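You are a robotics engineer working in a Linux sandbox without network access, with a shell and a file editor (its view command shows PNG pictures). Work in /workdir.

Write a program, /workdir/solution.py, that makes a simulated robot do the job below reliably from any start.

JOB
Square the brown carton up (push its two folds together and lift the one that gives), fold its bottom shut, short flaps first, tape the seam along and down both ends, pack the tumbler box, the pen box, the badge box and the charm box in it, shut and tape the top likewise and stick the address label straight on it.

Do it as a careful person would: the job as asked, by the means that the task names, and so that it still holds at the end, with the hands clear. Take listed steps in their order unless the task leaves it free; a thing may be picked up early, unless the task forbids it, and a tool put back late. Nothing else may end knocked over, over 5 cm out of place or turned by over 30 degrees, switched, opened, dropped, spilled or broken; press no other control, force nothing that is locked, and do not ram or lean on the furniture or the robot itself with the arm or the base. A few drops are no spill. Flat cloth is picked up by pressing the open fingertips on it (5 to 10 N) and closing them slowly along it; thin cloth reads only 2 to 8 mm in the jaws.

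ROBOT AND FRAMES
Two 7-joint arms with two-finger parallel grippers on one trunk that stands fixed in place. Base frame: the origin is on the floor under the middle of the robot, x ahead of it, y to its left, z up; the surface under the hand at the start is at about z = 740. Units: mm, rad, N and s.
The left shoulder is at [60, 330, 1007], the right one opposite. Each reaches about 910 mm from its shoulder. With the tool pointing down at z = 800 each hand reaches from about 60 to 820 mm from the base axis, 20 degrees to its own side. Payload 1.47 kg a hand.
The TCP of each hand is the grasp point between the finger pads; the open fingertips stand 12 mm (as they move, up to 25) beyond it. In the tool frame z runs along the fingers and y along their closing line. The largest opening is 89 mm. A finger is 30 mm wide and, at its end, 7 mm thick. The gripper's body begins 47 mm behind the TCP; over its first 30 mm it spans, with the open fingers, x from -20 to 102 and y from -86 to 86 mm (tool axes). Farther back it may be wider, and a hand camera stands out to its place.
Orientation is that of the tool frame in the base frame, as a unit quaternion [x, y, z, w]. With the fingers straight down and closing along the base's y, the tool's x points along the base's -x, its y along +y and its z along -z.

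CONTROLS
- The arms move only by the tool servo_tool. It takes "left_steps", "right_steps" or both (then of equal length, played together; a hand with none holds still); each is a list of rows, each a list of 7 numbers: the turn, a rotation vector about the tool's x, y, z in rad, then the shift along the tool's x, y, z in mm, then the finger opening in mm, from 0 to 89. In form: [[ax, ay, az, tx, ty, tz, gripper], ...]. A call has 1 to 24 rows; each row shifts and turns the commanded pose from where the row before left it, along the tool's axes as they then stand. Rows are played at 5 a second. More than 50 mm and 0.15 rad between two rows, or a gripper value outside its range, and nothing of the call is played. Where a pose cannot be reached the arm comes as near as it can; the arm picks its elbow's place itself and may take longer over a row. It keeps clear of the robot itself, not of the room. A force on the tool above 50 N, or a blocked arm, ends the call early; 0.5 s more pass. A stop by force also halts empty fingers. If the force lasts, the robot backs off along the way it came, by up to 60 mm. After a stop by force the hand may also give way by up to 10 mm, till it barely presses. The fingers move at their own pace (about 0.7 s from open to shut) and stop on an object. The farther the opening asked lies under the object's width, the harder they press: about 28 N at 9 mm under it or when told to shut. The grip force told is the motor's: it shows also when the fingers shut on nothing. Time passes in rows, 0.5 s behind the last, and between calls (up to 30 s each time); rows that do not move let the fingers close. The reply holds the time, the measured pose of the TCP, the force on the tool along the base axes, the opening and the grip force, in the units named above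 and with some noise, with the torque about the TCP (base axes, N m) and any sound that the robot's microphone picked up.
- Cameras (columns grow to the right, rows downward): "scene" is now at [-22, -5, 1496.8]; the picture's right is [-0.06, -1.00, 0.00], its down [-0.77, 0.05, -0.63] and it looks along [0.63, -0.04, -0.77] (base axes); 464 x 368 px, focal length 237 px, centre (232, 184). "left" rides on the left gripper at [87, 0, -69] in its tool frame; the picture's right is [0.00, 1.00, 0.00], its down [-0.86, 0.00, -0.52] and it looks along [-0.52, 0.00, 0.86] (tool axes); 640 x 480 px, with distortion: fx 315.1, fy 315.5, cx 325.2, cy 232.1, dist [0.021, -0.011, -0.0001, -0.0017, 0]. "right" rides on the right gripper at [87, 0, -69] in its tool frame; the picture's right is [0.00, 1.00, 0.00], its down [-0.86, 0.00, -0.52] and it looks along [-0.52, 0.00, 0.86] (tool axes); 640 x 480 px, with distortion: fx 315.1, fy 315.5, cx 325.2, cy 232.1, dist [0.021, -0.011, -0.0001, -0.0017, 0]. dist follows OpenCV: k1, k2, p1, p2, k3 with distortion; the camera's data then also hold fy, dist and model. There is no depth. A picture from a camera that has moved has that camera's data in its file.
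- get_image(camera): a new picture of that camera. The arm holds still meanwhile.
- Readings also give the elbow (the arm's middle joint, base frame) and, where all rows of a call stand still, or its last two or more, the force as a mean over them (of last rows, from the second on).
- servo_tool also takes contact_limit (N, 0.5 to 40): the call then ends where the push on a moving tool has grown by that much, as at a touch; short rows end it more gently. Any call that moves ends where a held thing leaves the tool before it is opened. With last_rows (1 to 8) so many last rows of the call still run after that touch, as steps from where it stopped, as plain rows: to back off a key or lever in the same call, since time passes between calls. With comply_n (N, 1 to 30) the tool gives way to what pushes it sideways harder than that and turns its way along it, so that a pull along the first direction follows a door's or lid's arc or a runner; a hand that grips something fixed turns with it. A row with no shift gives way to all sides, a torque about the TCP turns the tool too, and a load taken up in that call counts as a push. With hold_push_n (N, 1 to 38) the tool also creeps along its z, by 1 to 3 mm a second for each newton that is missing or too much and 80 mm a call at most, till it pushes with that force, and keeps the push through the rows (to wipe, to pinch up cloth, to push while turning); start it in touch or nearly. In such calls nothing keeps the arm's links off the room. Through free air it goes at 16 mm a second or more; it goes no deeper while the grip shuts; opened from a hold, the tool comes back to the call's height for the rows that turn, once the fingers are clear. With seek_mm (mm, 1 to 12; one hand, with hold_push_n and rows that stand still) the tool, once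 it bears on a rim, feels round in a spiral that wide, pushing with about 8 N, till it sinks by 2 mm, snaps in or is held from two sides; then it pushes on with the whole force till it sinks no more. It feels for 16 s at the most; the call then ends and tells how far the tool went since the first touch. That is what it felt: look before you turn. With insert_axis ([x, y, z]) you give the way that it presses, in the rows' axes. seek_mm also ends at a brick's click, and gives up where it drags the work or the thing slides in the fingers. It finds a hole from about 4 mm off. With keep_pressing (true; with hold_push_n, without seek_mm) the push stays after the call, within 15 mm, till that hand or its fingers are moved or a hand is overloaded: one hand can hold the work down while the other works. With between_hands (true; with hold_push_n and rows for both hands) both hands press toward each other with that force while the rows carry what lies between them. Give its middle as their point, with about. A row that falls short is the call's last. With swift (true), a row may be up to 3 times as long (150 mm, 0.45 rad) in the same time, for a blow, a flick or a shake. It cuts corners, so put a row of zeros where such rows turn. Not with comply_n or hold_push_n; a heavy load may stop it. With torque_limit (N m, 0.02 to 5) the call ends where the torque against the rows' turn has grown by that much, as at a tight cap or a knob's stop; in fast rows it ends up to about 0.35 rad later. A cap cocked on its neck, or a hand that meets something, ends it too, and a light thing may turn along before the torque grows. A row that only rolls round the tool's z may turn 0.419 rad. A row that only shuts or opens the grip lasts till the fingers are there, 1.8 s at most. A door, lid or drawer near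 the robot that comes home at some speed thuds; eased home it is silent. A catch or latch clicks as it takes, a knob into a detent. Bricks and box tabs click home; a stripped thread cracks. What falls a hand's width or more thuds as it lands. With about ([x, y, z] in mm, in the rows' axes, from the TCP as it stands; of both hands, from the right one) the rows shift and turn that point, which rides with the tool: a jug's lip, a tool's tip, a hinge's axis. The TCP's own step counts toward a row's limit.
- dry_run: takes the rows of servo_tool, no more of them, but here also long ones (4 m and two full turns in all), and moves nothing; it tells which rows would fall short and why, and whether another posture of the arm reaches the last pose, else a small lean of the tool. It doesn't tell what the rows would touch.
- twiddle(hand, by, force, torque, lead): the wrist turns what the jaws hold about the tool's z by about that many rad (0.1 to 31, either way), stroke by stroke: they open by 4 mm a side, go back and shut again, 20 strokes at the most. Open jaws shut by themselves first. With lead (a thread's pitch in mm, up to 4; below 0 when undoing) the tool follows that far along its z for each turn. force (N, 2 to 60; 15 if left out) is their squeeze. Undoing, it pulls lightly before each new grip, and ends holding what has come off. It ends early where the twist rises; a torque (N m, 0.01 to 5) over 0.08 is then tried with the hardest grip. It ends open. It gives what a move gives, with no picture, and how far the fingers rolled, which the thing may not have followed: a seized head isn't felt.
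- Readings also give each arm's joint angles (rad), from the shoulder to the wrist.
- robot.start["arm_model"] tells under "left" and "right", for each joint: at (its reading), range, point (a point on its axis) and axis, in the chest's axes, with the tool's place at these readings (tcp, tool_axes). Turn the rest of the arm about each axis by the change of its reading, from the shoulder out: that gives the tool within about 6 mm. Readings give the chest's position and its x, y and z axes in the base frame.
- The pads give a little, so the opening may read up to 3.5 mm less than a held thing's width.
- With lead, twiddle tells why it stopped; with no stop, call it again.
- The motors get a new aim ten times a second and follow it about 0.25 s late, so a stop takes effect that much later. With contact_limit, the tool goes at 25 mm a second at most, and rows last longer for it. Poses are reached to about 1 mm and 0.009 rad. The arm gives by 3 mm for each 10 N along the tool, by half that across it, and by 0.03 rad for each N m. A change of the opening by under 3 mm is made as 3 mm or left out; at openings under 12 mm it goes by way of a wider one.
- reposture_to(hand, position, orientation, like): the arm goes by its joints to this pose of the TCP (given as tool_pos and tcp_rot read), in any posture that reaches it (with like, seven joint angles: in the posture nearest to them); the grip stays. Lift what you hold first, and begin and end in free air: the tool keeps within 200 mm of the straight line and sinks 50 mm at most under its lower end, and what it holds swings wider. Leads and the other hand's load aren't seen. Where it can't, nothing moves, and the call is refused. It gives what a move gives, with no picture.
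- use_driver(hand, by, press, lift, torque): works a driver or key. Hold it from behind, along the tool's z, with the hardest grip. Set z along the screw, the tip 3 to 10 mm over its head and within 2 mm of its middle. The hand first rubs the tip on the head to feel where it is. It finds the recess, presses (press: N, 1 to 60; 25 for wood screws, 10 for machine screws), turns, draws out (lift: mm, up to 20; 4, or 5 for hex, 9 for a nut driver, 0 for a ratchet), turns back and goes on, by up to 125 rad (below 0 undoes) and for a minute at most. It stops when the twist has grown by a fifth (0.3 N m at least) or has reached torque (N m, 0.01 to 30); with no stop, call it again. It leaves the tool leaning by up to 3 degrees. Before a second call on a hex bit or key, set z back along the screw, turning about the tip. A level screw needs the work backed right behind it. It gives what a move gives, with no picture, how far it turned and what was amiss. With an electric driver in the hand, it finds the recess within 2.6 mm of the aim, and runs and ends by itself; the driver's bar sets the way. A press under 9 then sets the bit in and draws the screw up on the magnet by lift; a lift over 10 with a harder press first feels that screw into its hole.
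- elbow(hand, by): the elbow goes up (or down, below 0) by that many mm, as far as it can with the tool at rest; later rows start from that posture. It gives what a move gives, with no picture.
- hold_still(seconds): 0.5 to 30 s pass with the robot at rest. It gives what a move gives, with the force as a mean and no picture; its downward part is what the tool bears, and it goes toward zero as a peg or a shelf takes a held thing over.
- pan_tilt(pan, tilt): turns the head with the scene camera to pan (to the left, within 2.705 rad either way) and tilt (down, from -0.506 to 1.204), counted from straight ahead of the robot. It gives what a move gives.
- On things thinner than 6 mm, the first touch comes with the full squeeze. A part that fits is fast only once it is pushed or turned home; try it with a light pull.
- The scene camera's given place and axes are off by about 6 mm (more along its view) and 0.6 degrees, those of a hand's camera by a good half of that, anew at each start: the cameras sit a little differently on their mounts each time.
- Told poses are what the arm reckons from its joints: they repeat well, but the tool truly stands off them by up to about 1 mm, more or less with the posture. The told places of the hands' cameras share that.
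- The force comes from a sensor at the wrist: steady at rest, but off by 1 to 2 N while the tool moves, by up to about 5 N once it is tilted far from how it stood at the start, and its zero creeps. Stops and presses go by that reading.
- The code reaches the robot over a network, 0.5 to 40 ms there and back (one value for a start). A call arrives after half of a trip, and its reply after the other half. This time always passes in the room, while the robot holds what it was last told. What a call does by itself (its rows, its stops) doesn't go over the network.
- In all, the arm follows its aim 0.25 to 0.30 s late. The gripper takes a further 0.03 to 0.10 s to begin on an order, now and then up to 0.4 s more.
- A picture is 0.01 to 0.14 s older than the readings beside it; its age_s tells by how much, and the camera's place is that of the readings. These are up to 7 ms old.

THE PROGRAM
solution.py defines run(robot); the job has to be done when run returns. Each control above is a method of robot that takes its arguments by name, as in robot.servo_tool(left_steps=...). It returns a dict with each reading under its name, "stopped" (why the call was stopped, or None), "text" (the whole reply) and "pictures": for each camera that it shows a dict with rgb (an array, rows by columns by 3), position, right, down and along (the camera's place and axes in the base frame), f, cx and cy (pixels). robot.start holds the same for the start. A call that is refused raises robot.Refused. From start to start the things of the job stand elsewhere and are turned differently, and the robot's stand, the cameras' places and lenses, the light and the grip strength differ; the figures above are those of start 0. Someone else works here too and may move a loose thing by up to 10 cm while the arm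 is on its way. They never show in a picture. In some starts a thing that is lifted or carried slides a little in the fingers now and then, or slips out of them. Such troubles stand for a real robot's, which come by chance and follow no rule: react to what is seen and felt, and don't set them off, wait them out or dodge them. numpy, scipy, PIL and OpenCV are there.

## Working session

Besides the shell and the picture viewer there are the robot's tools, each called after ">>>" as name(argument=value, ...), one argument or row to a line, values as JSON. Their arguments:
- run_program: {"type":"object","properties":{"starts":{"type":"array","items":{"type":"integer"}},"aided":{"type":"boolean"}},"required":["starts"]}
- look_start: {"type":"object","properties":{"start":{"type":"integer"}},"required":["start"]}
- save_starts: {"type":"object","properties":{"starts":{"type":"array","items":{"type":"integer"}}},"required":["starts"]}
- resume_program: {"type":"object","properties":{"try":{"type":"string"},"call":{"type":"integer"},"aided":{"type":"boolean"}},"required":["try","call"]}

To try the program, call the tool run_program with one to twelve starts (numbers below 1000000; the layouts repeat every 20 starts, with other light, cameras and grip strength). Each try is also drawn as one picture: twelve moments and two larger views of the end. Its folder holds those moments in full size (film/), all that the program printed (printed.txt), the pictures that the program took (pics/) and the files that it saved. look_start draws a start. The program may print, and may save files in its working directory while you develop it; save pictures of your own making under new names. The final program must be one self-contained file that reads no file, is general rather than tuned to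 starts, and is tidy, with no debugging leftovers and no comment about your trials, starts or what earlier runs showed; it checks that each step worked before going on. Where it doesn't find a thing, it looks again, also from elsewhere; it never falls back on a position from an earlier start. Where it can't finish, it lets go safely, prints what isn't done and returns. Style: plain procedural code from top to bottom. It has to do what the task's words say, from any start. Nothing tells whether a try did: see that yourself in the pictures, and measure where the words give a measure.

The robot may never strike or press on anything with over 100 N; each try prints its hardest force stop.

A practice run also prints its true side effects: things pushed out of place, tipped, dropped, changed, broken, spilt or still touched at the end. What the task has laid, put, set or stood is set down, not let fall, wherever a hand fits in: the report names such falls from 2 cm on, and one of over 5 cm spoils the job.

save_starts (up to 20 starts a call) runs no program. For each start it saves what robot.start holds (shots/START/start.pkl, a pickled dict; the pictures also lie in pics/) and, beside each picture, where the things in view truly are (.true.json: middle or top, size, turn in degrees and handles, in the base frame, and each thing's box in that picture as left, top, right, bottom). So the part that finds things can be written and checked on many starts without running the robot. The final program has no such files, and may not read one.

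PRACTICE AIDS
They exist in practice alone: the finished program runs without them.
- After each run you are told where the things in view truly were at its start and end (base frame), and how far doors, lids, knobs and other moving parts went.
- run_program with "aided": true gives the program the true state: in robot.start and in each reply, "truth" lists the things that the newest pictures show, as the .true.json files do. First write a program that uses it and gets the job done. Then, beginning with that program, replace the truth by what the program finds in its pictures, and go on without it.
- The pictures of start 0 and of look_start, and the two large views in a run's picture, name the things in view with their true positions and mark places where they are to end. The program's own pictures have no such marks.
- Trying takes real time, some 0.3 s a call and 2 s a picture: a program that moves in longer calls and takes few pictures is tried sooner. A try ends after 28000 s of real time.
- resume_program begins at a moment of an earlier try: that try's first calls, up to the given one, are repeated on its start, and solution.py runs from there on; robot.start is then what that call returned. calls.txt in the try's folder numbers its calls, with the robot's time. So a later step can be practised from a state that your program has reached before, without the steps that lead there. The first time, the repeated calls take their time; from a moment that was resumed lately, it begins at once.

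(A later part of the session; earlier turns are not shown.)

```bash
cd /workdir/src; cat p2_vision.py p3_find.py p7_label.py
```

```text
# ---------------------------------------------------------------- pictures

# Hue, hue tolerance and least and most saturation, after white balance.
COLOURS = {'carton': (32, 9, 0.27, 0.57), 'tape': (30, 9, 0.6, 0.9), 'gun': (217, 14, 0.3, 1),
           'tumbler box': (179, 14, 0.3, 1), 'pen box': (334, 20, 0.16, 0.7), 'badge box': (50, 8, 0.42, 1),
           'charm box': (267, 18, 0.2, 1)}
CAMERA_AT = np.array([87, 0, -69])


def white_of(camera, rgb):
    """The colour of the table, the brightest large thing in view; its tint is that of most of the camera's pictures."""
    pixels = rgb.reshape(-1, 3).astype(float)
    weakest = pixels.min(1)
    low, high = np.percentile(weakest, [75, 95])
    white = np.median(pixels[(weakest >= low) & (weakest <= high)], 0)
    state['tints'][camera].append(unit(white))
    return np.median(state['tints'][camera], 0) * np.linalg.norm(white)


def picture(camera):
    shot = state['robot'].get_image(camera=camera)['pictures'][camera]
    lens = np.array([[shot['f'], 0, shot['cx']], [0, shot.get('fy', shot['f']), shot['cy']], [0, 0, 1]])
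    rgb = cv2.undistort(shot['rgb'], lens, np.array(shot.get('dist', np.zeros(5)), float))
    rgb = cv2.GaussianBlur((rgb / white_of(camera, shot['rgb'])).astype(np.float32), (0, 0), 0.7)
    hue, saturation, value = cv2.split(cv2.cvtColor(rgb, cv2.COLOR_RGB2HSV))
    error = measured(camera)[1] @ state['camera_error'][camera] if camera in HANDS else 0
    return {'place': np.array(shot['position'], float) - error, 'hue': hue, 'saturation': saturation, 'value': value,
            'matrix': lens @ np.array([shot['right'], shot['down'], shot['along']], float)}


def project(view, points):
    image = (np.asarray(points, float) - view['place']) @ view['matrix'].T
    return image[..., :2] / np.maximum(image[..., 2:], 20)


def back_project(view, pixel, height):
    ray = np.linalg.solve(view['matrix'], [*pixel, 1])
    return view['place'] + ray * (height - view['place'][2]) / ray[2]


def sample(view, image, points):
    """The values of an image where these points show in it; 0 outside."""
    pixels = project(view, points).astype(np.float32).reshape(-1, np.shape(points)[-2], 2)
    return cv2.remap(image.astype(np.float32), pixels, None, cv2.INTER_LINEAR).reshape(np.shape(points)[:-1])


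def coloured(view, name):
    hue, tolerance, least, most = COLOURS[name]
    return ((abs(wrap(view['hue'] - hue)) < tolerance) & (view['saturation'] > least) & (view['saturation'] < most)
            & (view['value'] > 0.14))


def plain(view):
    return (view['saturation'] < 0.13) & (view['value'] > 0.42)


def evidence_of(view, name):
    """1 where a pixel has the thing's colour, -1 where it shows the background, 0 where it tells nothing."""
    lettering = np.ones((view['value'].shape[1] // 100 | 1,) * 2, np.uint8)
    if name == 'label block':
        dark = ((view['value'] < 0.48) & (view['saturation'] < 0.35)).astype(np.uint8)
        for hand in HANDS:
            skin = swept([measured(hand)])
            skin = skin[(skin - view['place']) @ view['matrix'][2] > 40]
            dark[silhouette(view, [(skin, 1)] if len(skin) else [], 0, 0) > 0] = 0
        return (dark + cv2.morphologyEx(dark, cv2.MORPH_OPEN, lettering)) / np.float32(2) - (view['value'] > 0.48)
    if name == 'label':
        member, background = plain(view), coloured(view, 'carton') | coloured(view, 'tape')
    else:
        member = cv2.morphologyEx(coloured(view, name).astype(np.uint8), cv2.MORPH_CLOSE, lettering) > 0
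        background = plain(view) | coloured(view, 'carton')
    return member.astype(np.float32) - (background & ~member)


def cuboid(size, middle=(0, 0), foot=0):
    return np.array([[middle[0] + i * size[0] / 2, middle[1] + j * size[1] / 2, foot + k * size[2]]
                     for i in (-1, 1) for j in (-1, 1) for k in (0, 1)])


def silhouette(view, shape, at, turn):
    """A shape is a list of convex parts, each (corners, shade); shade 0 hides what was drawn before."""
    canvas = np.zeros(view['value'].shape, np.uint8)
    axes = np.array([heading(turn), heading(turn + 90), Z])
    for corners, shade in shape:
        pixels = np.clip(project(view, at + corners @ axes), -3000, 3000)
        cv2.fillConvexPoly(canvas, cv2.convexHull((16 * pixels).round().astype(np.int32)), shade, shift=4)
    return canvas


def fit(view, evidence, shape, at, turn, first=16, last=0.5):
    """Slides and turns a shape till it covers the most evidence; gives that sum, the place and the heading."""
    lever = np.linalg.norm(np.vstack([corners for corners, _ in shape])[:, :2], axis=1).max()
    moves = [(i, j, k) for i in (0, -1, 1) for j in (0, -1, 1) for k in (0, -1, 1)]
    step = first
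    while True:
        tries = [(at + step * (i * heading(turn) + j * heading(turn + 90)), turn + np.degrees(k * step / lever))
                 for i, j, k in moves]
        masks = [silhouette(view, shape, *placing) for placing in tries]
        sums = [cv2.mean(evidence, mask)[0] * cv2.countNonZero(mask) for mask in masks]
        best = int(np.argmax(sums))
        at, turn = tries[best]
        if best == 0 and step <= last:
            return sums[0], at, turn
        step /= 1 if best else 2


def match(view, name, shapes, at, turns):
    """The best fit among shapes and headings near a place. Its 'seen' is the share of it that shows as it should."""
    evidence = evidence_of(view, name)
    soft = cv2.GaussianBlur(evidence, (0, 0), evidence.shape[1] / 450)
    rough = [(*fit(view, soft, shape, at, turn, last=4), index) for index, shape in enumerate(shapes) for turn in turns]
    tipped_odds = 0.88 if name in BOXES else 1
    _, at, turn, index = max(rough, key=lambda result: result[0] * (tipped_odds if result[3] else 1))
    total, at, turn = fit(view, soft, shapes[index], at, turn, first=4)
    inside = evidence[silhouette(view, shapes[index], at, turn) > 0]
    pixels = project(view, at + shapes[index][0][0] @ [heading(turn), heading(turn + 90), Z])
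    whole = ((pixels > -8) & (pixels < np.array(evidence.shape[::-1]) + 8)).all()
    return {'at': at, 'turn': turn, 'shape': index, 'sum': total, 'whole': whole, 'seen': inside.mean() if inside.size else 0}


def blobs(view, name, height):
    """Where patches of a thing's colour lie on the work table, the largest first."""
    _, _, stats, middles = cv2.connectedComponentsWithStats((evidence_of(view, name) > 0.5).astype(np.uint8))
    order = [i for i in 1 + np.argsort(-stats[1:, cv2.CC_STAT_AREA]) if stats[i, cv2.CC_STAT_AREA] >= 8]
    places = [point(back_project(view, middles[i], TABLE + height), TABLE) for i in order]
    return [place for place in places if on_table(place)]


def on_table(place, margin=0):
    near, left = state['table']
    return near + margin < place[0] < near + 680 - margin and left - 1250 + margin < place[1] < left - margin


def find_table(view):
    """The x of the work table's near edge and the y of its left edge."""
    xs, ys = np.arange(120, 800, 4.0), np.arange(-300, 700, 4.0)
    grid = np.stack([*np.meshgrid(xs, ys, indexing='ij'), np.full((len(xs), len(ys)), TABLE)], -1)
    top = cv2.morphologyEx((sample(view, plain(view), grid) > 0.5).astype(np.uint8), cv2.MORPH_OPEN, np.ones((3, 3)))
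    _, labels, stats, _ = cv2.connectedComponentsWithStats(top)
    top = labels == 1 + np.argmax(stats[1:, cv2.CC_STAT_AREA])
    near = np.percentile([xs[column.argmax()] for column in top[:, (ys > -150) & (ys < 280)].T if column.any()], 30)
    left = np.median([ys[::-1][row.argmax()] for row in top[(xs > near + 20) & (xs < near + 300), ::-1] if row.any()])
    return near, left


# ---------------------------------------------------------------- finding things

BOXES = {'tumbler box': (160, 56, 56), 'pen box': (155, 32, 24), 'badge box': (56, 56, 30), 'charm box': (70, 48, 24)}
FLAT = (410, 272, 13)
LENGTH, WIDTH = 247, 177
LABEL = (114, 76)


def solid(size):
    return size, [(cuboid(size), 1)]


def forms_of(name):
    """The ways in which a thing can show, each a size and a shape."""
    if name == 'carton':
        return state['carton forms']
    if name == 'gun':
        hub = np.array([np.array([33.5, 12, 57]) + 36 * heading(angle) for angle in range(0, 360, 15)])
        plate = np.array([(-42, -26, 60), (68, -27, 60), (150, 50, 60), (-42, 32, 60)])
        roll_up = [(cuboid((123, 19, 31), (-87, -13), 16), 1), (hub, 1)]
        plate_up = [(cuboid((123, 19, 31), (-87, 15), 12), 1), (hub * [1, -1, 1], 1), (plate, 0)]
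        on_edge = [(cuboid((123, 31, 22), foot=8), 1)]       # the handle alone
        return [((310, 126, 60), shape) for shape in ([roll_up, plate_up, on_edge] if 'gun home' in state else [roll_up])]
    if name == 'label block':
        return [((117, 104, 92), [(cuboid((58, 96, 89)), 1), (cuboid((76, 116, 12)), 1), (cuboid((117, 78, 0), foot=90), 0)])]
    a, b, c = BOXES[name]
    return [solid(size) for size in dict.fromkeys([(a, b, c), (a, c, b), (b, c, a)])]


def spot(view, name):
    """The best match of a thing in a picture as a block, or None."""
    sizes, shapes = zip(*forms_of(name))
    turns = range(0, 360 if name == 'gun' else 180, 45)
    places = blobs(view, name, sizes[0][2] / 2)[:{'gun': 3, 'label block': 6}.get(name, 1)]
    matches = [match(view, name, shapes, place, turns) for place in places]
    matches = [found for found in matches if found['seen'] > 0.15 and on_table(found['at'])]
    if not matches:
        return None
    best = max(matches, key=lambda found: found['sum'] * found['seen'])
    return dict(block(best['at'], best['turn'], sizes[best['shape']]), form=best['shape'],
                clear=best['whole'] and best['seen'] > 0.7)


def viewpoint(target, distance, side, tilt):
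    """The pose from which the hand's camera sees a target, a little above its picture's middle."""
    axes = frame(heading(side) * sin(tilt + 24) - Z * cos(tilt + 24), heading(side))
    return target - distance * (heading(side) * sin(tilt) - Z * cos(tilt)) - axes @ CAMERA_AT, axes, 89


def look(hand, target, distance, tilt=0, aside=0):
    """A picture from as near to that tilt as the arm and the things around allow."""
    side = bearing(target - shoulder(hand)) + aside
    tilts = [*range(tilt, 60, 5), *range(tilt - 5, -30, -5)]
    poses = [viewpoint(target, distance + more, side, other) for more in (0, 80) for other in tilts]
    for pose in poses:
        if 300 < stretch(hand, pose) < 680 and clearance([pose], others()) > 30:
            make_way(hand, pose)
            travel(hand, pose)
            break
    return picture(hand)


def make_way(hand, *poses):
    """Parks the other hand if it is near these poses and not at work."""
    other = HANDS[hand == 'left']
    forearm = np.linspace(aim(other)[0], reading(other, 'elbow'), 6)
    near = min(np.linalg.norm(forearm - pose[0], axis=1).min() for pose in poses) < 400
    if near and np.linalg.norm(force(other)) < 5:
        park(other)


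def nearer_hand(place):
    return 'left' if place[1] > -60 else 'right'


def search_places():
    near, left = state['table']
    return [np.array([near + x, left - y, TABLE]) for y in (230, 600, 970) for x in (400, 150)]


def find(name):
    """Looks where a thing was last, then where the head camera shows it, then all over the table."""
    height = forms_of(name)[0][0][2]
    distance, tilt = {'carton': (400 if height < 50 else 310, 0), 'label block': (280, 25)}.get(name, (330, 0))
    for target in ([things[name]['at']] if name in things else []) + [None] + search_places():
        if target is None:
            found = spot(picture('scene'), name)
            if not found:
                continue
            target = found['at']
        for aside in (0, 0, 50, -50):
            view = look(nearer_hand(target), point(target, TABLE + height), distance, tilt, aside)
            found = spot(view, name)
            if not found:
                break
            if found['clear']:
                things[name] = found
                if np.linalg.norm(found['at'] - target) < 60:
                    return view
            target = found['at']
    raise RuntimeError('the %s was not found' % name)


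def find_flat_carton():
    """Its heading points to the fold that lies 170 mm from the slot in the upper layer."""
    state['carton forms'] = [solid(FLAT)]
    view = find('carton')
    carton = things['carton']
    along, across = heading(carton['turn']), heading(carton['turn'] + 90)
    lines = np.array([[carton['at'] + 12 * Z + a * along + b * across for b in np.r_[-128:-58:4, 58:128:4]]
                      for a in np.r_[-47:-22, 23:48]])
    light = sample(view, view['value'], lines).mean(1).reshape(2, -1)
    darkness = 1 - light.min(1) / np.median(light, axis=1)
    carton['turn'] = 90 + wrap(carton['turn'] + 180 * (darkness[0] > darkness[1]) - 90)


def true_up_camera():
    """Two looks at the carton from opposite sides tell how far the right camera sits off its given place."""
    carton, places = things['carton'], []
    for aside in (90, -90):
        found = spot(look('right', carton['at'] + carton['size'][2] * Z, 300, 0, aside), 'carton')
        places += [found['at']] if found and found['clear'] else []
    if len(places) == 2 and np.linalg.norm(places[1] - places[0]) < 25:
        state['camera_error']['right'] += measured('right')[1].T @ (places[1] - places[0]) / 2
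        carton['at'] = np.mean(places, axis=0)


def survey():
    """Finds the table and all that stands on it."""
    for hand in HANDS:
        park(hand)
    view = picture('scene')
    near, left = state['table'] = find_table(view)
    state['fixtures'] = [block((near + 660 + step / 2, left - 620), 0, (400 - step, 460, 45 + 1.4 * step))
                         for step in range(0, 170, 32)]       # the poster that leans at the back
    state['carton forms'] = [solid(FLAT)]
    for name in ('carton', 'gun', 'label block', *BOXES):
        found = spot(view, name)
        if found:
            things[name] = found
    find('gun')
    state['gun home'] = things['gun']
    find_flat_carton()
    find('label block')
    view = look('left', np.array([near + 290, left - 280, TABLE]), 430)
    for name in BOXES:
        found = spot(view, name)
        if found and found['clear'] and found['form'] == 0:
            things[name] = found
        else:
            find(name)


# ---------------------------------------------------------------- the label

PINCHING_POSTURE = np.array([0.8, 0.6, -0.2, 2.3, -2.4, 1.3, 1.5])       # the wrist above the level hand


def pinch_pose(tips, pointing, pitch, camera_side, opening):
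    """The jaws one above the other, with the fingers pointing that way and down by pitch."""
    axes = frame(heading(pointing) * cos(pitch) - Z * sin(pitch), heading(pointing + 90 * camera_side))
    return tips - 25 * axes[:, 2], axes, opening


def laying_pose(camera_side, height, pitch, back=0, opening=0):
    return pinch_pose(in_carton(42 + back, 41, UPRIGHT + height), things['carton']['turn'] - 180, pitch, camera_side, opening)


def take_label():
    """Pinches the end of the label that stands out over its block; gives the side on which the camera then is."""
    for _ in range(4):
        find('label block')
        stand = things['label block']
        pointing = wrap(stand['turn'], 180)
        end = stand['at'] + 90 * Z - 42 * heading(pointing)
        paths = {side: [pinch_pose(end - back * heading(pointing), pointing, 0, side, 24) for back in (50, 0)] for side in (-1, 1)}
        sides = [side for side in paths if clearance(paths[side], others('label block')) > 10 and reachable('left', paths[side])]
        if not sides:
            break
        ready, pinch = paths[sides[0]]
        make_way('left', ready)
        take_posture('left', ready, PINCHING_POSTURE)
        if travel('left', ready, pinch) or go('left', pinch, step=10, contact_limit=6):
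            back_off('left', shifted(aim('left'), -30 * heading(pointing)))
            continue
        set_jaws('left', 0)
        go('left', opened(shifted(pinch, 50 * Z), 0), step=5)
        state['load']['left'] = np.array([[x, y, 125] for x in (-38, 38) for y in (-50, 50)])
        return sides[0]
    raise RuntimeError('the label could not be taken')


def label_on_carton():
    """Where the label lies on the carton, seen from above, or None."""
    view = look('right', in_carton(0, 0, UPRIGHT), 280)
    top_face, label = ([(cuboid((*size, 0), foot=UPRIGHT - TABLE), 1)] for size in ((LENGTH - 4, WIDTH - 4), LABEL))
    view['value'] *= silhouette(view, top_face, things['carton']['at'], things['carton']['turn'])      # the table is white too
    found = match(view, 'label', [label], in_carton(0, 41, TABLE), [things['carton']['turn']])
    return found if found['seen'] > 0.3 and gaps(found['at'][None] + Z, [things['carton']])[0] < 0 else None


def lay_label(side):
    """Lowers the label till its free end lies on the carton, and draws the jaws off its other end."""
    make_way('left', laying_pose(side, 100, 38))
    insist(travel('left', laying_pose(side, 100, 38), laying_pose(side, 16, 38), laying_pose(side, 16, 42, 50)))
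    insist(go('left', laying_pose(side, 16, 38), step=8))
    go('left', laying_pose(side, 17, 42, 0, 10))
    go('left', laying_pose(side, 17, 42, 50, 10), step=5)
    state['load']['left'] = ()
    back_off('left', shifted(aim('left'), 80 * Z))


def rub_label(label):
    """Presses it on all over, from its middle outward."""
    lengthwise = heading(things['carton']['turn'] + wrap(label['turn'] - things['carton']['turn'], 180))
    poses = [tips_on(point(label['at'] + along * lengthwise, UPRIGHT), Z, pitched(lengthwise, 65), opening)
             for opening in (14, 50) for along in (0, -24, -48, 24, 48)]
    make_way('left', *poses)
    insist(travel('left', shifted(poses[0], 15 * Z), *poses))
    for pose in poses:
        insist(go('left', shifted(pose, 15 * Z)))
        bear_down('left', shifted(pose, -3 * Z), 9)
        back_off('left', shifted(pose, 15 * Z))
    back_off('left', shifted(aim('left'), 80 * Z))


def stick_label():
    for _ in range(3):
        lay_label(take_label())
        label = label_on_carton()
        if label:
            rub_label(label)
            label = label_on_carton()
            if not label or abs(wrap(label['turn'] - things['carton']['turn'], 90)) > 6:
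                raise RuntimeError('the label does not lie straight on the carton')
            return
    raise RuntimeError('the label did not stay on the carton')
```

```bash
cd /workdir/src; cat p5_carton.py
```

```text
# ---------------------------------------------------------------- squaring the carton up

STAND_TURN, WORK_TURN = 92, 120
INVERTED, UPRIGHT = TABLE + 188.5, TABLE + 105.5       # the shut upper face, standing on the top flaps and on the bottom


def fixed_things():
    return others('carton', *BOXES)


def erecting_pose(carton, hand, angle, squeeze, sink=0):
    """The left fingertips push the fold that stays down; the right ones lift the other fold, then pull its corner over."""
    along = heading(carton['turn'])
    lean = np.clip(angle - 25, 0, 48) if hand == 'left' else np.clip((angle - 20) * 0.6, 0, 38)
    axes = frame(-Z * cos(lean) - along * sin(lean), heading(carton['turn'] - 90))
    inward = -SIDE[hand] * (along * cos(lean) - Z * sin(lean))
    fold = 208 - 170 * (1 - cos(min(angle, 90)))
    if hand == 'left':
        height = np.interp(angle, [10, 25], [-0.3, 2.4]) + 14 * sin(lean)
        bulge = (3.5 - max(0, height - 3.5) * cos(angle)) / sin(angle) if angle > 25 else 0
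        return carton['at'] + (fold - squeeze + bulge) * along + height * Z - 7 * inward - 25 * axes[:, 2], axes, 0
    corner = (fold - 240 - 170 * cos(angle) - 3.5 * sin(angle) + squeeze) * along + (5 + 170 * sin(angle) - sink) * Z
    return carton['at'] + corner - 12 * inward - 15.5 * axes[:, 2], axes, 0


def erecting_path(carton, hand):
    path = [erecting_pose(carton, hand, angle, 0) for angle in (2, 30, 60, 90) + (110, 130) * (hand == 'right')]
    first = erecting_pose(carton, hand, 2, -10)
    return [shifted(first, 50 * Z), first] + path


def squeeze_pose(hand, place, turn, roll, pitch, half):
    """The open fingertips bear on an end wall, half from the place; roll is about the line between the hands."""
    outward = SIDE[hand] * heading(turn)
    up = spin(heading(turn), roll) @ Z
    axes = frame(-outward * cos(pitch) - up * sin(pitch), up)
    return place + half * outward - 22.5 * axes[:, 2] + 12 * np.sign(pitch) * (up - axes[:, 0]), axes, 45


def squeezing_path(hand, stages):
    """A hand's whole way: from beside the carton, through the stages, and off it again."""
    first, last = (shifted(squeeze_pose(hand, *stage, 150), 15 * Z) for stage in (stages[0], stages[-1]))
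    return [first, *[squeeze_pose(hand, *stage, 115) for stage in stages], last]


def air_place():
    return point(state['work place'] + [-35, 10, 0], TABLE + 215)


def standing_stages(place, turn):
    """A quarter turn that stands the lying tube on its top flaps; it is gripped 29.5 mm off its middle."""
    goal = point(state['work place'] + 29.5 * heading(STAND_TURN - 90) - 20 * X, TABLE + 136)
    return ([(point(place, TABLE + height), turn, -40, 25) for height in (118, 190)]
            + [(air_place(), STAND_TURN, roll, 25) for roll in (-40, -10, 20, 50)]
            + [(goal + height * Z, STAND_TURN, 50, 25) for height in (60, 0)])


def swivelling_stages(place, turn, grip=136):
    """Turns the standing carton to the heading in which both arms can work on it."""
    return [(point(at, TABLE + grip + height), toward, 0, 35) for at, height, toward in (
        (place, 0, turn), (place, 30, turn), (state['work place'], 30, WORK_TURN), (state['work place'], 0, WORK_TURN))]


def flipping_stages(place, turn):
    """A half turn from the top flaps onto the taped bottom."""
    goal = point(state['work place'], TABLE + 73)
    return ([(point(place, TABLE + height), turn, 180, -35) for height in (116, 166)]
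            + [(air_place(), 100, roll, np.interp(roll, [0, 40, 140, 180], [35, 20, -20, -35])) for roll in range(180, -1, -10)]
            + [(goal + height * Z, WORK_TURN, 0, 35) for height in (80, 0)])


def room_at_work_place():
    """Points that the carton and the hands take up low over the table at the work place."""
    place = state['work place']
    flip = flipping_stages(place, WORK_TURN)
    ends = [flip[0], flip[-1], standing_stages(place, WORK_TURN)[-1]]
    hands = swept([squeeze_pose(hand, *stage, half) for hand in HANDS for stage in ends for half in (115, 150)])
    return np.vstack([hands, points_of(block(place, WORK_TURN, (LENGTH + 20, WIDTH + 20, 187))),
                      points_of(block(place - 20 * X, STAND_TURN, (LENGTH + 20, WIDTH + 20, 187))),
                      points_of(block(air_place(), 100, (LENGTH, 160, 30))) + 35 * Z])


def choose_work_place():
    costs = {}
    for x in range(470, 571, 10):
        for y in range(-260, -149, 10):
            state['work place'] = point((x, y), TABLE)
            room = gaps(room_at_work_place(), fixed_things()).min()
            too_far = stretch('right', squeeze_pose('right', point((x, y), INVERTED + 50), WORK_TURN, 0, 42, 150)) - 690
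            costs[x, y] = np.hypot(x - 505, y + 230) + 10 * max(0, 25 - room, too_far, state['table'][0] + 125 - x)
    state['work place'] = point(min(costs, key=costs.get), TABLE)


def tube_of(carton):
    return carton['at'] - 95 * heading(carton['turn'])


def room_for_erecting(carton):
    grips = [squeeze_pose(hand, *standing_stages(tube_of(carton), carton['turn'])[0], half) for hand in HANDS for half in (115, 150)]
    return swept(filled_in(erecting_path(carton, 'left')) + filled_in(erecting_path(carton, 'right')) + grips)


def can_erect(carton, margin):
    stages = standing_stages(tube_of(carton), carton['turn'])
    return (gaps(room_for_erecting(carton), fixed_things()).min() > 3
            and all(on_table(erecting_pose(carton, hand, 2, 0)[0], 20) and reachable(hand, erecting_path(carton, hand), margin)
                    and reachable(hand, squeezing_path(hand, stages), margin) for hand in HANDS))


def dragging_paths(way):
    """For each hand, the poses of fingertips that press on the flat carton all the way, as far apart as can be."""
    choices = {hand: [] for hand in HANDS}
    for hand in HANDS:
        for local in [np.array([a, b, 8]) for a in range(-180, 181, 60) for b in range(-110, 111, 55)]:
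            places = [stage['at'] + spin(Z, stage['turn']) @ local for stage in way]
            side = unit(point(np.mean(places, axis=0) - shoulder(hand), 0))
            path = [tips_on(place, Z, frame(-Z + 0.45 * side, side), 0) for place in places]
            if (all(on_table(place, 25) and 320 < stretch(hand, pose) < 670 for place, pose in zip(places, path))
                    and clearance(path, fixed_things()) > 15):
                choices[hand].append(path)
    pairs = [(min(a[0][1] - b[0][1] for a, b in zip(left, right)), left, right) for left in choices['left'] for right in choices['right']]
    pairs = [pair for pair in pairs if pair[0] > 150]
    best = max(pairs, key=lambda pair: np.linalg.norm(pair[1][0][0] - pair[2][0][0]), default=None)
    return best and dict(zip(HANDS, best[1:]))


def plan_drag(carton):
    """The shortest slide and turn to a place where the carton can be squared up, else a part of that turn."""
    near = state['table'][0]
    turns = sorted({carton['turn'] + np.clip(wrap(turn - carton['turn']), -70, 70) for turn in range(70, 121, 10)})
    goals = [block((x, y), turn, FLAT) for x in np.arange(near + 130, near + 280, 20) for y in range(-360, -139, 20) for turn in turns]
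    goals.sort(key=lambda goal: np.linalg.norm(goal['at'] - carton['at']) + 2 * abs(goal['turn'] - carton['turn']))
    room = min(15, gaps(points_of(carton), fixed_things()).min() - 1)
    for margin, goal in itertools.product((0.15, 0.1), goals):
        way = [block(carton['at'] + share * (goal['at'] - carton['at']), carton['turn'] + share * (goal['turn'] - carton['turn']), FLAT)
               for share in np.linspace(0, 1, 9)]
        if gaps(np.vstack([points_of(stage) for stage in way]), fixed_things()).min() < room:
            continue
        paths = dragging_paths(way)
        if paths and (abs(goal['turn'] - 95) > 30 or all(can_erect(dict(goal, turn=goal['turn'] + more), margin) for more in (8, -8, 0))):
            return way, paths
    raise RuntimeError('the flat carton cannot be brought within reach of both hands')


def line_up_carton():
    """Clears the room for the work, and drags the flat carton round if it lies badly for the two hands."""
    for drags in range(6):
        carton = things['carton']
        if can_erect(carton, 0.08 if drags else 0.15):
            clear_work_room(np.vstack([room_at_work_place(), room_for_erecting(carton), points_of(carton)]))
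            return
        way, paths = plan_drag(carton)
        clear_work_room(np.vstack([room_at_work_place(), room_for_erecting(way[-1]), *map(points_of, way)]))
        for hand in HANDS:
            insist(travel(hand, shifted(paths[hand][0], 30 * Z), *paths[hand]))
        for hand in HANDS:
            bear_down(hand, paths[hand][0], 13)
        move({hand: [shifted(pose, aim(hand)[0] - paths[hand][0][0]) for pose in paths[hand]] for hand in HANDS}, step=10)
        for hand in HANDS:
            back_off(hand, shifted(aim(hand), 100 * Z))
        find_flat_carton()
    raise RuntimeError('the flat carton could not be lined up')


def lying_form(angle):
    """The tube on its long wall, with its short walls raised by that angle."""
    shift = -170 * cos(angle) * X
    bottom = cuboid((LENGTH, 272, 0)) - shift / 2
    return (LENGTH + abs(shift[0]), 272, WIDTH), [(np.vstack([bottom, bottom + shift + WIDTH * sin(angle) * Z]), 1)]


def raise_fold(carton):
    """Pushes the two folds together and lifts the right one; False if it did not come up."""
    def pose_of(hand, *stage):
        return erecting_pose(carton, hand, *stage)
    for hand in HANDS:
        insist(travel(hand, *erecting_path(carton, hand)))
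    stopped = (both(pose_of, (2, -10), contact_limit=10)
               or both(pose_of, (2, 8), (2.5, 16), (3.5, 16), (5, 15), (7, 13), (10, 10), (14, 7), (20, 5), step=4))
    if not stopped and force('right') @ heading(carton['turn']) < -2.5:
        return not both(pose_of, *[(angle, 4 if angle < 70 else 3) for angle in range(30, 91, 10)], step=12)
    for hand in HANDS:
        away = 20 * SIDE[hand] * heading(carton['turn']) + 20 * (hand == 'left') * Z
        back_off(hand, shifted(aim(hand), away), shifted(aim(hand), away + 120 * Z))
    return False


def square_up():
    for _ in range(4):
        line_up_carton()
        carton = things['carton']
        find_flat_carton()
        if np.linalg.norm(things['carton']['at'] - carton['at']) < 15:
            carton = things['carton']
            if raise_fold(carton):
                break
            find_flat_carton()
    else:
        raise RuntimeError('the carton did not open')
    along = heading(carton['turn'])
    things['carton'] = block(tube_of(carton), carton['turn'], (LENGTH, 272, WIDTH))
    go('right', erecting_pose(carton, 'right', 90, 3, 3))
    back_off('left', shifted(aim('left'), 10 * along + 25 * Z), shifted(aim('left'), 110 * along + 200 * Z))
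    go('right', *[erecting_pose(carton, 'right', angle, 1, 3) for angle in (100, 110, 120, 129)], step=10)
    wait(15)       # the creases take a set while they are bent past square
    go('right', *[erecting_pose(carton, 'right', angle, -2, -2) for angle in range(120, 69, -10)], step=12)
    back_off('right', shifted(aim('right'), 60 * Z - 50 * along))
    state['carton forms'] = [lying_form(angle) for angle in (85, 50, 10)]
    find('carton')
    things['carton']['turn'] = 90 + wrap(things['carton']['turn'] - 90, 180)
    if things['carton']['form']:
        raise RuntimeError('the carton did not stay square')


def persist(step, *arguments):
    """Runs a step on the carton. If it fails with the carton standing, looks at it anew and runs the step again."""
    for attempts_left in (2, 1, 0):
        try:
            return step(*arguments)
        except RuntimeError as trouble:
            if not attempts_left or state.get('carton held'):
                raise
            print('A step is tried again: %s.' % trouble)
        for hand in HANDS:
            back_off(hand, shifted(aim(hand), 100 * Z))
        find_carton()


def turn_carton(stages_from, form):
    """Squeezes the carton between both hands, carries it through the stages and sets it down."""
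    def pose_of(hand, stage, half=115, height=0):
        return shifted(squeeze_pose(hand, *stage, half), height * Z)
    stages = stages_from(things['carton']['at'], things['carton']['turn'])
    for hand in HANDS:
        insist(travel(hand, *squeezing_path(hand, stages)))
    stopped = both(pose_of, (stages[0], 140)) or both(pose_of, (stages[0],), step=4)
    if stopped or min(SIDE[hand] * force(hand) @ heading(stages[0][1]) for hand in HANDS) < 7:
        release_carton()
        raise RuntimeError('the hands found no hold on the carton')
    state['carton held'] = True
    insist(both(pose_of, *[(stage,) for stage in stages[1:-1]], (stages[-1], 115, 18), step=20, twist=5))
    both(pose_of, (stages[-1], 115, -4), step=2, contact_limit=4)
    release_carton()
    state['carton forms'] = [form]
    things['carton'] = block(*stages[-1][:2], form[0])


def release_carton():
    line = unit(point(aim('left')[0] - aim('right')[0], 0))
    for distance, step in ((14, 3), (22, 20)):
        move({hand: [shifted(aim(hand), distance * SIDE[hand] * line)] for hand in HANDS}, step=step)
    state['carton held'] = False


def find_carton():
    view = find('carton')
    things['carton']['turn'] = WORK_TURN + wrap(things['carton']['turn'] - WORK_TURN, 180)
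    return view


def open_form(height, filling):
    """The carton with its upper flaps standing; what shows inside it, up to the height filling, does not count."""
    return (LENGTH, WIDTH, height), [(cuboid((LENGTH - 6, WIDTH - 6, height)), 1), (cuboid((LENGTH - 7, WIDTH - 7, filling)), 0)]


def stand_carton():
    persist(turn_carton, standing_stages, open_form(271, 0))
    things['carton']['at'] = state['work place'] - 20 * X
    persist(turn_carton, swivelling_stages, open_form(271, 0))
    find_carton()
    true_up_camera()


def flip_carton():
    persist(turn_carton, flipping_stages, open_form(188, 60))
    find_carton()


# ---------------------------------------------------------------- folding the flaps

def pitched(outward, pitch):
    """Tool axes for a hand that comes from outward, pointing down by pitch, with its camera up."""
    return frame(-outward * cos(pitch) - Z * sin(pitch), Z * cos(pitch) - outward * sin(pitch))


def fold_short_flaps(top):
    """Both hands bend the short flaps past level and hold them there, so that they stay low."""
    def pose_of(hand, angle, gap=0):
        outward = SIDE[hand] * heading(things['carton']['turn'])
        along, normal = Z * cos(angle) - outward * sin(angle), outward * cos(angle) + Z * sin(angle)
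        place = in_carton(121.7 * SIDE[hand], 0, top - 5.5) + 55 * along + (1.75 + gap) * normal
        return tips_on(place, normal, pitched(outward, np.interp(angle, [0, 90, 135], [42, 50, 62])), 50)
    for hand in HANDS:
        insist(travel(hand, *[pose_of(hand, *stage) for stage in ((0, 25), (0,), (45,), (90,), (110,), (50,), (40, 100))]))
    stopped = both(pose_of, (0, 5)) or both(pose_of, *[(angle,) for angle in range(10, 91, 10)], step=12)
    down = not stopped and all(force(hand)[2] < 14 for hand in HANDS)
    if down:
        both(pose_of, (100,), (110,), step=5, contact_limit=8)
        wait(12)
    both(pose_of, *[(angle, 3) for angle in range(100, 49, -10)], step=12)
    both(pose_of, (40, 100))
    if not down:
        raise RuntimeError('the short flaps would not go down')


def edge_pose(hand, top, angle, lift=0):
    """The fingertips bear on the free edge of a long flap: the left ones on the near flap, the right ones on the far one."""
    along, across = heading(things['carton']['turn']), heading(things['carton']['turn'] - 90)
    place, lean = (100, -0.65) if hand == 'left' else (-40, 0.2)
    depth = np.interp(angle, [0, 3, 8, 20, 30, 45, 60, 90], [2.5, 5, 7, 7, 5, 3.2, 2.5, 2])
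    edge = in_carton(place, -SIDE[hand] * (86.7 - 85 * sin(angle) + 1.75 * cos(angle)), top - 1.8 + 85 * cos(angle) + 1.75 * sin(angle))
    return tips_on(edge + (lift - depth) * Z, Z, frame(-Z + lean * along, across), 0)


def fold_long_flaps(top):
    """While the right hand keeps the short flaps down, the left folds the near flap; then the right folds the far one."""
    angles = (0, 3, 8, 14, 20, 30, 45, 60, 75, 90)
    paths = {hand: [edge_pose(hand, top, 0, 15)] + [edge_pose(hand, top, angle) for angle in angles] for hand in HANDS}
    keep_down = [(in_carton(0, 35, top + height), frame(-Z, heading(things['carton']['turn'] - 90)), 89) for height in (125, 50, 1.5)]
    insist(travel('right', *keep_down, keep_down[0], *paths['right']))
    insist(travel('left', *paths['left']))
    insist(go('right', keep_down[1]) or go('right', keep_down[2], step=8))
    for hand in HANDS:
        insist(go(hand, *paths[hand], step=6))
        if force(hand)[2] > 15:
            raise RuntimeError('a long flap would not go down')
        if hand == 'left':
            back_off('right', opened(keep_down[0], 40), edge_pose('right', top, 0, 25))
        wait(5)
        back_off(hand, *[edge_pose(hand, top, angle, 6) for angle in (80, 65, 50, 40)], edge_pose(hand, top, 40, 70))


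def folded_form(top):
    """The carton with its long flaps sprung half open again."""
    height = top - TABLE
    flaps = [np.vstack([cuboid((240, 0, 0), (0, 87 * side), height), cuboid((240, 0, 0), (0, 20 * side), height + 52)])
             for side in (-1, 1)]
    return (LENGTH, WIDTH, height + 60), [(part, 1) for part in [cuboid((LENGTH, WIDTH, height - 2))] + flaps]


def fold_flaps(top):
    persist(fold_short_flaps, top)
    persist(fold_long_flaps, top)
    state['carton forms'] = [folded_form(top)]
    find_carton()


def centre_carton(top):
    """Brings the folded carton back to the work place if it has been pushed off it."""
    carton = things['carton']
    if np.linalg.norm(carton['at'] - state['work place']) > 14 or abs(carton['turn'] - WORK_TURN) > 4:
        persist(turn_carton, lambda *placing: swivelling_stages(*placing, 136 if top == INVERTED else 73), folded_form(top))
        find_carton()
```

```bash
cd /workdir/src; cat p4_boxes.py; cat ../dev/world.py; cat ../dev/off.py
```

```text
# ---------------------------------------------------------------- carrying boxes

def grip_on(box, grasp, wider=0):
    """A grasp is the camera's side from the box's heading, the lean and the shift toward that side."""
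    side, lean, shift = grasp
    toward = heading(box['turn'] + side)
    axes = frame(-Z * cos(lean) - toward * sin(lean), toward)
    width = box['size'][int(side % 180 == 0)]
    tips = box['at'] + shift * toward + (max(4, box['size'][2] - 32) + 15 * abs(sin(lean))) * Z
    return opened(tips_at(tips, axes, width), min(89, width + wider))


def over(pose, height=110):
    return shifted(pose, -height * pose[1][:, 2])


def grasps_of(box):
    for side in (0, 180, 90, 270):
        length, width = box['size'][:2] if side % 180 == 0 else box['size'][1::-1]
        if width < 75:
            for shift in (0, -30, 30, -55, 55) if length > 100 else (0,):
                for lean in (0, -15, 15, -30, -42):
                    yield side, lean, shift


def grip_room(hand, name, box, grasp):
    """The clearance of a grasp from all other things, less a margin for each touch at this box; 0 if it is beyond the arm."""
    pose = grip_on(box, grasp, 22)
    if not 300 < max(stretch(hand, pose), stretch(hand, over(pose))) < 700:
        return 0
    return clearance([over(pose, height) for height in (0, 25, 50, 80, 110)], others(name)) - 4 * state['touches'].count(name)


def grip_path(box, grasp):
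    return [over(grip_on(box, grasp, 22)), grip_on(box, grasp, 22)]


def packing_grasp(name, box, room):
    """The handiest grasp for the right hand with that much room, or None.

    In the carton the camera has to point inward, and the hand has to lean away from the end wall.
    """
    lean, handy = (0, 70) if box['size'][0] > 100 else (15, -15)
    sides = (0, 180, 90, 270) if box['size'][0] == box['size'][1] else (0, 180)
    for grasp in [(side, lean, 0) for side in sorted(sides, key=lambda side: abs(wrap(box['turn'] + side - handy)))]:
        if grip_room('right', name, box, grasp) > room and reachable('right', grip_path(box, grasp), 0.08 + room / 100):
            return grasp
    return None


def is_free(name, goal):
    body, (near, left) = points_of(goal), state['table']
    return body[:, 0].min() > near + 20 and body[:, 1].max() < left - 20 and gaps(body, others(name)).min() > 25


def hemmed_in(name, box):
    """Whether the carton, once it stands at the work place, would keep both hands from gripping a box."""
    carton = [block(state['work place'], WORK_TURN, (LENGTH, WIDTH, 188))]
    return gaps(points_of(box), carton).min() < 75 and not any(
        grip_room(hand, name, box, grasp) > 10 and clearance(filled_in(grip_path(box, grasp)), carton) > 10
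        for hand in HANDS for grasp in grasps_of(box))


def plan_move(name, *rooms):
    """A hand, a grasp (at the box's middle if possible) and a free place outside the room for the work, or None.

    At that place the right hand has one of these rooms to take the box for packing; a room of 0 waives that.
    """
    box, (near, left) = things[name], state['table']
    options = [(min(15, grip_room(hand, name, box, grasp)), hand, grasp) for hand in HANDS for grasp in grasps_of(box)]
    options.sort(key=lambda option: abs(option[2][1]) / 10 + abs(option[2][2]) / 20 - option[0])
    goals = [block((x, y), turn, box['size']) for x in np.arange(near + 60, near + 430, 30)
             for y in np.arange(-150, left - 60, 30) for turn in range(0, 180, 30)]
    goals = [goal for goal in goals if is_free(name, goal) and gaps(state['work room'], [goal]).min() > 20]
    goals.sort(key=lambda goal: abs(np.linalg.norm((goal['at'] - shoulder('right'))[:2]) - 560))
    for centred in (True, False):
        grips = [(hand, grasp) for room, hand, grasp in options if room > 5 and centred == (grasp[2] == 0)]
        grips = [(hand, grasp) for hand, grasp in grips[:10] if reachable(hand, grip_path(box, grasp))]
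        for room, goal, (hand, grasp) in itertools.product(rooms, goals, grips):
            if (grip_room(hand, name, goal, grasp) > 10 and (not room or packing_grasp(name, goal, room))
                    and not hemmed_in(name, goal) and reachable(hand, grip_path(goal, grasp))):
                return hand, grasp, goal
    return None


def plan_slide(name):
    """A hand and the path of its fingertips, on top of a box that cannot be gripped, to a place where it can."""
    box = things[name]
    room = min(8, gaps(points_of(box), others(name)).min() - 1)
    for shift in [distance * heading(toward) for distance in (40, 80, 120, 160, 200) for toward in range(60, 301, 15)]:
        goal = dict(box, at=box['at'] + shift)
        if (not is_free(name, goal) or gaps(points_of(box) + np.linspace(0, shift, 9)[:, None], others(name)).min() < room
                or max(grip_room(hand, name, goal, grasp) for hand in HANDS for grasp in grasps_of(goal)) < 18):
            continue
        options = []
        for hand, lean, aside, camera in itertools.product(HANDS, (15, 30, 45), (0, -35, 35), (0, 90, -90)):
            outward = bearing(box['at'] - shoulder(hand)) + aside
            axes = frame(heading(outward) * sin(lean) - Z * cos(lean), heading(outward + camera))
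            first = tips_on(box['at'] + box['size'][2] * Z, Z, axes, 0)
            path = [shifted(first, 30 * Z), first, shifted(first, shift)]
            if max(stretch(hand, pose) for pose in path) < 700:
                options.append((clearance(filled_in(path), others(name)), hand, path))
        for room_for_hand, hand, path in sorted(options, key=lambda option: -min(option[0], 25))[:4]:
            if room_for_hand > 6 and reachable(hand, path):
                return hand, path
    raise RuntimeError('the %s cannot be reached or has no free place' % name)


def seize(hand, name, grasp, onward):
    """Takes a box after a last look at it. False if it was not there or did not stay in the jaws."""
    box = things[name]
    make_way(hand, grip_on(box, grasp), *onward)
    insist(travel(hand, *grip_path(box, grasp)))
    found = spot(picture(hand), name)
    if not found or found['form'] != box['form'] or np.linalg.norm(found['at'] - box['at']) > 15:
        return False
    period = 90 if box['size'][0] == box['size'][1] else 180
    if found['clear']:
        box.update(at=found['at'], turn=box['turn'] + wrap(found['turn'] - box['turn'], period))
    grip, width = grip_on(box, grasp, 22), grip_on(box, grasp)[2]
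    if go(hand, over(grip), over(grip, 25 + box['size'][2] / 2), step=25) or go(hand, grip, contact_limit=8):
        state['touches'].append(name)
    else:
        set_jaws(hand, width - 9)
        grip = opened(grip, width - 9)
        if holds(hand, width) and not go(hand, over(grip, 20), step=7) and not go(hand, over(grip)) and holds(hand, width):
            state['load'][hand] = (points_of(things.pop(name)) - grip[0]) @ grip[1]
            return True
    set_jaws(hand, min(89, width + 22))
    back_off(hand, over(aim(hand)))
    return False


def holds(hand, width):
    return abs(reading(hand, 'width') + 1 - width) < 5 and reading(hand, 'finger_force') > 8


def lower(hand, pose):
    """Lowers what the hand holds till it stands. Gives how far above the pose that was."""
    if not go(hand, shifted(pose, 12 * Z), contact_limit=5):
        go(hand, shifted(pose, -36 * Z), step=1.5, contact_limit=4)
    return measured(hand)[0][2] - pose[0][2]


def release(hand, opening):
    set_jaws(hand, min(89, opening))
    state['load'][hand] = ()


def carry(name, hand, grasp, goal, entry, slack):
    """Carries a box to a place, which it comes down to from the height entry.

    If it is stopped more than slack above that place, it goes back to where it stood.
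    """
    source, width = things[name], grip_on(goal, grasp)[2]
    place = grip_on(goal, grasp, -9)
    above = shifted(place, (entry - goal['at'][2]) * Z)
    if not seize(hand, name, grasp, [above]):
        return
    if (travel(hand, above, place) or not holds(hand, width) or lower(hand, place) > slack) and holds(hand, width):
        back_off(hand, raised(hand, aim(hand), above[0][2]))
        goal, place = source, grip_on(source, grasp, -9)
        above = shifted(place, 70 * Z)
        insist(travel(hand, above, place))
        lower(hand, place)
    release(hand, width + 9)
    back_off(hand, shifted(aim(hand), max(0, above[0][2] + 40 - aim(hand)[0][2]) * Z))
    things[name] = dict(goal, form=source['form'])


def move_aside(name):
    plan = plan_move(name, 16, 7) or plan_move(name, 0)
    if plan:
        carry(name, *plan, TABLE + 70, 18)
    else:
        hand, (above, first, last) = plan_slide(name)
        make_way(hand, first, last)
        insist(travel(hand, above, first, last))
        bear_down(hand, first, 7)
        go(hand, shifted(aim(hand), last[0] - first[0]), step=8)
        back_off(hand, shifted(aim(hand), 30 * Z))
        things[name]['at'] = things[name]['at'] + last[0] - first[0]
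    find(name)


def make_room_for(name):
    """Moves another box out of a place where the right hand could take this one."""
    work_room = state['work room']
    for other in [other for other in BOXES if other in things and other != name]:
        box = things.pop(other)
        plan = plan_move(name, 16, 7)
        things[other] = box
        if plan:
            state['work room'] = np.vstack([work_room, points_of(dict(plan[2], size=plan[2]['size'] + 50 * Y))])
            move_aside(other)
            state['work room'] = work_room
            return


def lay_flat(name):
    """Takes a box that stands on end by its top and tips it over a bottom edge; if there is no room, moves it."""
    box = things[name]
    for hand, side in itertools.product(HANDS, (90, 270, 0, 180)):
        grasp, way = (side, 45, 0), -heading(box['turn'] + side)
        depth, width = box['size'][:2] if side % 180 == 0 else box['size'][1::-1]
        edge, (place, axes, opening) = box['at'] + way * depth / 2, grip_on(box, grasp, -9)
        turns = [spin(np.cross(Z, way), angle) for angle in range(0, 91, 15)]
        arc = [(edge + turn @ (place - edge), turn @ axes, opening) for turn in turns]
        path = [opened(pose, width + 22) for pose in (over(arc[0]), *arc, over(arc[-1]))]
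        goal = block(edge + way * box['size'][2] / 2, bearing(way), (box['size'][2], width, depth))
        if is_free(name, goal) and clearance(path, others(name)) > 10 and reachable(hand, path):
            make_way(hand, *path)
            insist(travel(hand, *path))
            if not go(hand, path[1], contact_limit=8):
                set_jaws(hand, opening)
                go(hand, *arc, step=10, twist=4)
            set_jaws(hand, width + 22)
            back_off(hand, over(aim(hand)))
            things[name] = goal
            return find(name)
    return move_aside(name)


def clear_work_room(points):
    """Moves the boxes that stand in the room which the next steps need."""
    state['work room'] = points[points[:, 2] < TABLE + 90]
    for _ in range(10):
        in_the_way = [name for name in BOXES if gaps(state['work room'], [things[name]]).min() < 8 or hemmed_in(name, things[name])]
        if not in_the_way:
            return
        move_aside(in_the_way[0])
    raise RuntimeError('the boxes could not be moved out of the way')


# ---------------------------------------------------------------- packing

def in_carton(along, across, height):
    """A point from the carton's middle: along its seam, across it away from the robot, and at a height."""
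    carton = things['carton']
    return point(carton['at'] + along * heading(carton['turn']) + across * heading(carton['turn'] - 90), height)


def push_to_near_wall():
    """Slides the tumbler box from the middle of the carton to its near wall, which makes room for the others."""
    along, across = heading(things['carton']['turn']), heading(things['carton']['turn'] - 90)
    path = [tips_at(in_carton(-33, place, height), frame(-Z * cos(tilt) + across * sin(tilt), along), 0)
            for place, height, tilt in ((52, 960, 20), (52, 810, 20), (52, 785, 20), (42, 782, 14), (34, 778, 6),
                                        (26, 772, 0), (15, 770, -5), (0, 770, -8), (-17, 770, -8), (-8, 775, -4), (0, 980, 0))]
    insist(travel('right', *path))
    if not go('right', path[1], step=15) and not go('right', path[2], contact_limit=6):
        go('right', *path[3:-2], step=5, contact_limit=10)
        back_off('right', path[-2])
    back_off('right', shifted(aim('right'), (1005 - aim('right')[0][2]) * Z))


def inside(name):
    """Whether a box shows within the carton's walls, seen from above."""
    view = look('right', in_carton(0, 0, TABLE + 187), 260)
    floor = np.array([[in_carton(along, across, TABLE + 40) for along in range(-120, 121, 4)] for across in range(-84, 85, 4)])
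    return 16 * sample(view, coloured(view, name), floor).sum() > 500


def pack(name, along, height):
    """Sets a box down in the carton; the long ones go to its right end and the small ones to its left."""
    across = {'tumbler box': -4, 'pen box': 12}.get(name, 0)
    for _ in range(8):
        box = things[name]
        if box['size'][2] > 60:
            lay_flat(name)
            continue
        grasp = packing_grasp(name, box, 7)
        if grasp is None:
            if not plan_move(name, 7):
                make_room_for(name)
            move_aside(name)
            continue
        goal = dict(box, at=in_carton(along, across, height), turn=things['carton']['turn'] - 180 * (along > 0) - grasp[0])
        carry(name, 'right', grasp, goal, TABLE + 220, TABLE + 102 - height - box['size'][2])
        if inside(name):
            return things.pop(name)
        things[name] = box
        find_carton()
        find(name)
    raise RuntimeError('the %s could not be packed' % name)


def pack_boxes():
    floor = TABLE + 7
    state['work room'] = points_of(dict(things['carton'], size=things['carton']['size'] + 20))
    pack('tumbler box', -33, floor)
    push_to_near_wall()
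    pack('pen box', -33, floor)
    badge = pack('badge box', 82, floor)
    pack('charm box', 74, floor + badge['size'][2])
    find_carton()
exec(open('off.py').read())
def world(s):
    v = load(s); T = truth(s); near, left = state['table']
    for h in HANDS: state['readings'][h + '_tool_pos'] = [330, 520 * SIDE[h] - 60, 1020]
    state['fixtures'] = [block((near + 660 + step / 2, left - 620), 0, (400 - step, 460, 45 + 1.4 * step)) for step in range(0, 170, 32)]
    for n in BOXES: things[n] = dict(block(T[n]['centre'], T[n]['yaw'], BOXES[n]), form=0)
    c = T.get('brown carton'); things['carton'] = block(np.array(c['centre']) + 85 * heading(c['yaw']), c['yaw'] + 180, FLAT) if c else spot(v, 'carton')
    if not c: things['carton']['turn'] = 90 + wrap(things['carton']['turn'] - 90, 180)
    c = T.get('address label') or T['label block']; things['label block'] = block(c['centre'], c['yaw'] + 90, (117, 104, 92))
    things['gun'] = block((678, -653), -4, (310, 126, 60)) if s == 3 else spot(v, 'gun')
    if s == 9: things['gun'] = block((570, -680), 0, (310, 126, 60))
import json, glob, sys, time, pickle, os
for f in sorted(glob.glob('/workdir/src/p[1-8]_*.py')): exec(open(f).read())
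np.set_printoptions(precision=1, suppress=True, linewidth=200)
def shot(p):
    c = json.load(open(p[:-4] + '.json')); c['rgb'] = cv2.imread(p)[..., ::-1].copy(); return c
class Fake:
    def get_image(self, camera): return {'pictures': {camera: self.s}}
def load(s):
    r = Fake(); r.start = pickle.load(open(f'/workdir/shots/{s % 20}/start.pkl', 'rb')); begin(r)
    v = view_of(f'/workdir/shots/{s % 20}/pics/000_scene.png', 'scene'); state['table'] = find_table(v); state['carton forms'] = [solid(FLAT)]; return v
def view_of(p, cam):
    state['robot'].s = shot(p); return picture(cam)
def hand_from_camera(p, hand):
    c = shot(p); C = np.column_stack([[0, 1, 0], [-0.8554, 0, -0.518], [-0.518, 0, 0.8554]])
    R = np.column_stack([c['right'], c['down'], c['along']]) @ C.T
    state['readings'][hand + '_tool_pos'] = c['position'] - R @ CAMERA_AT; state['readings'][hand + '_tcp_rot'] = Rotation.from_matrix(R).as_quat()
    state['readings'][HANDS[hand == 'left'] + '_tool_pos'] = [330, -520 * SIDE[hand] - 60, 1020]
def truth(s):
    return {t['name']: t for f in glob.glob('/workdir/shots/%d/pics/*.true.json' % s) for t in json.load(open(f))['things']}
def overlay(v, shape, at, turn, im=None):
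    if im is None: im = np.clip(cv2.cvtColor(cv2.merge([v['hue'], v['saturation'], v['value']]), cv2.COLOR_HSV2BGR) * 200, 0, 255).astype(np.uint8)
    m = silhouette(v, shape, at, turn); im[cv2.morphologyEx(m, cv2.MORPH_GRADIENT, np.ones((2, 2))) > 0] = (0, 0, 255); return im
```

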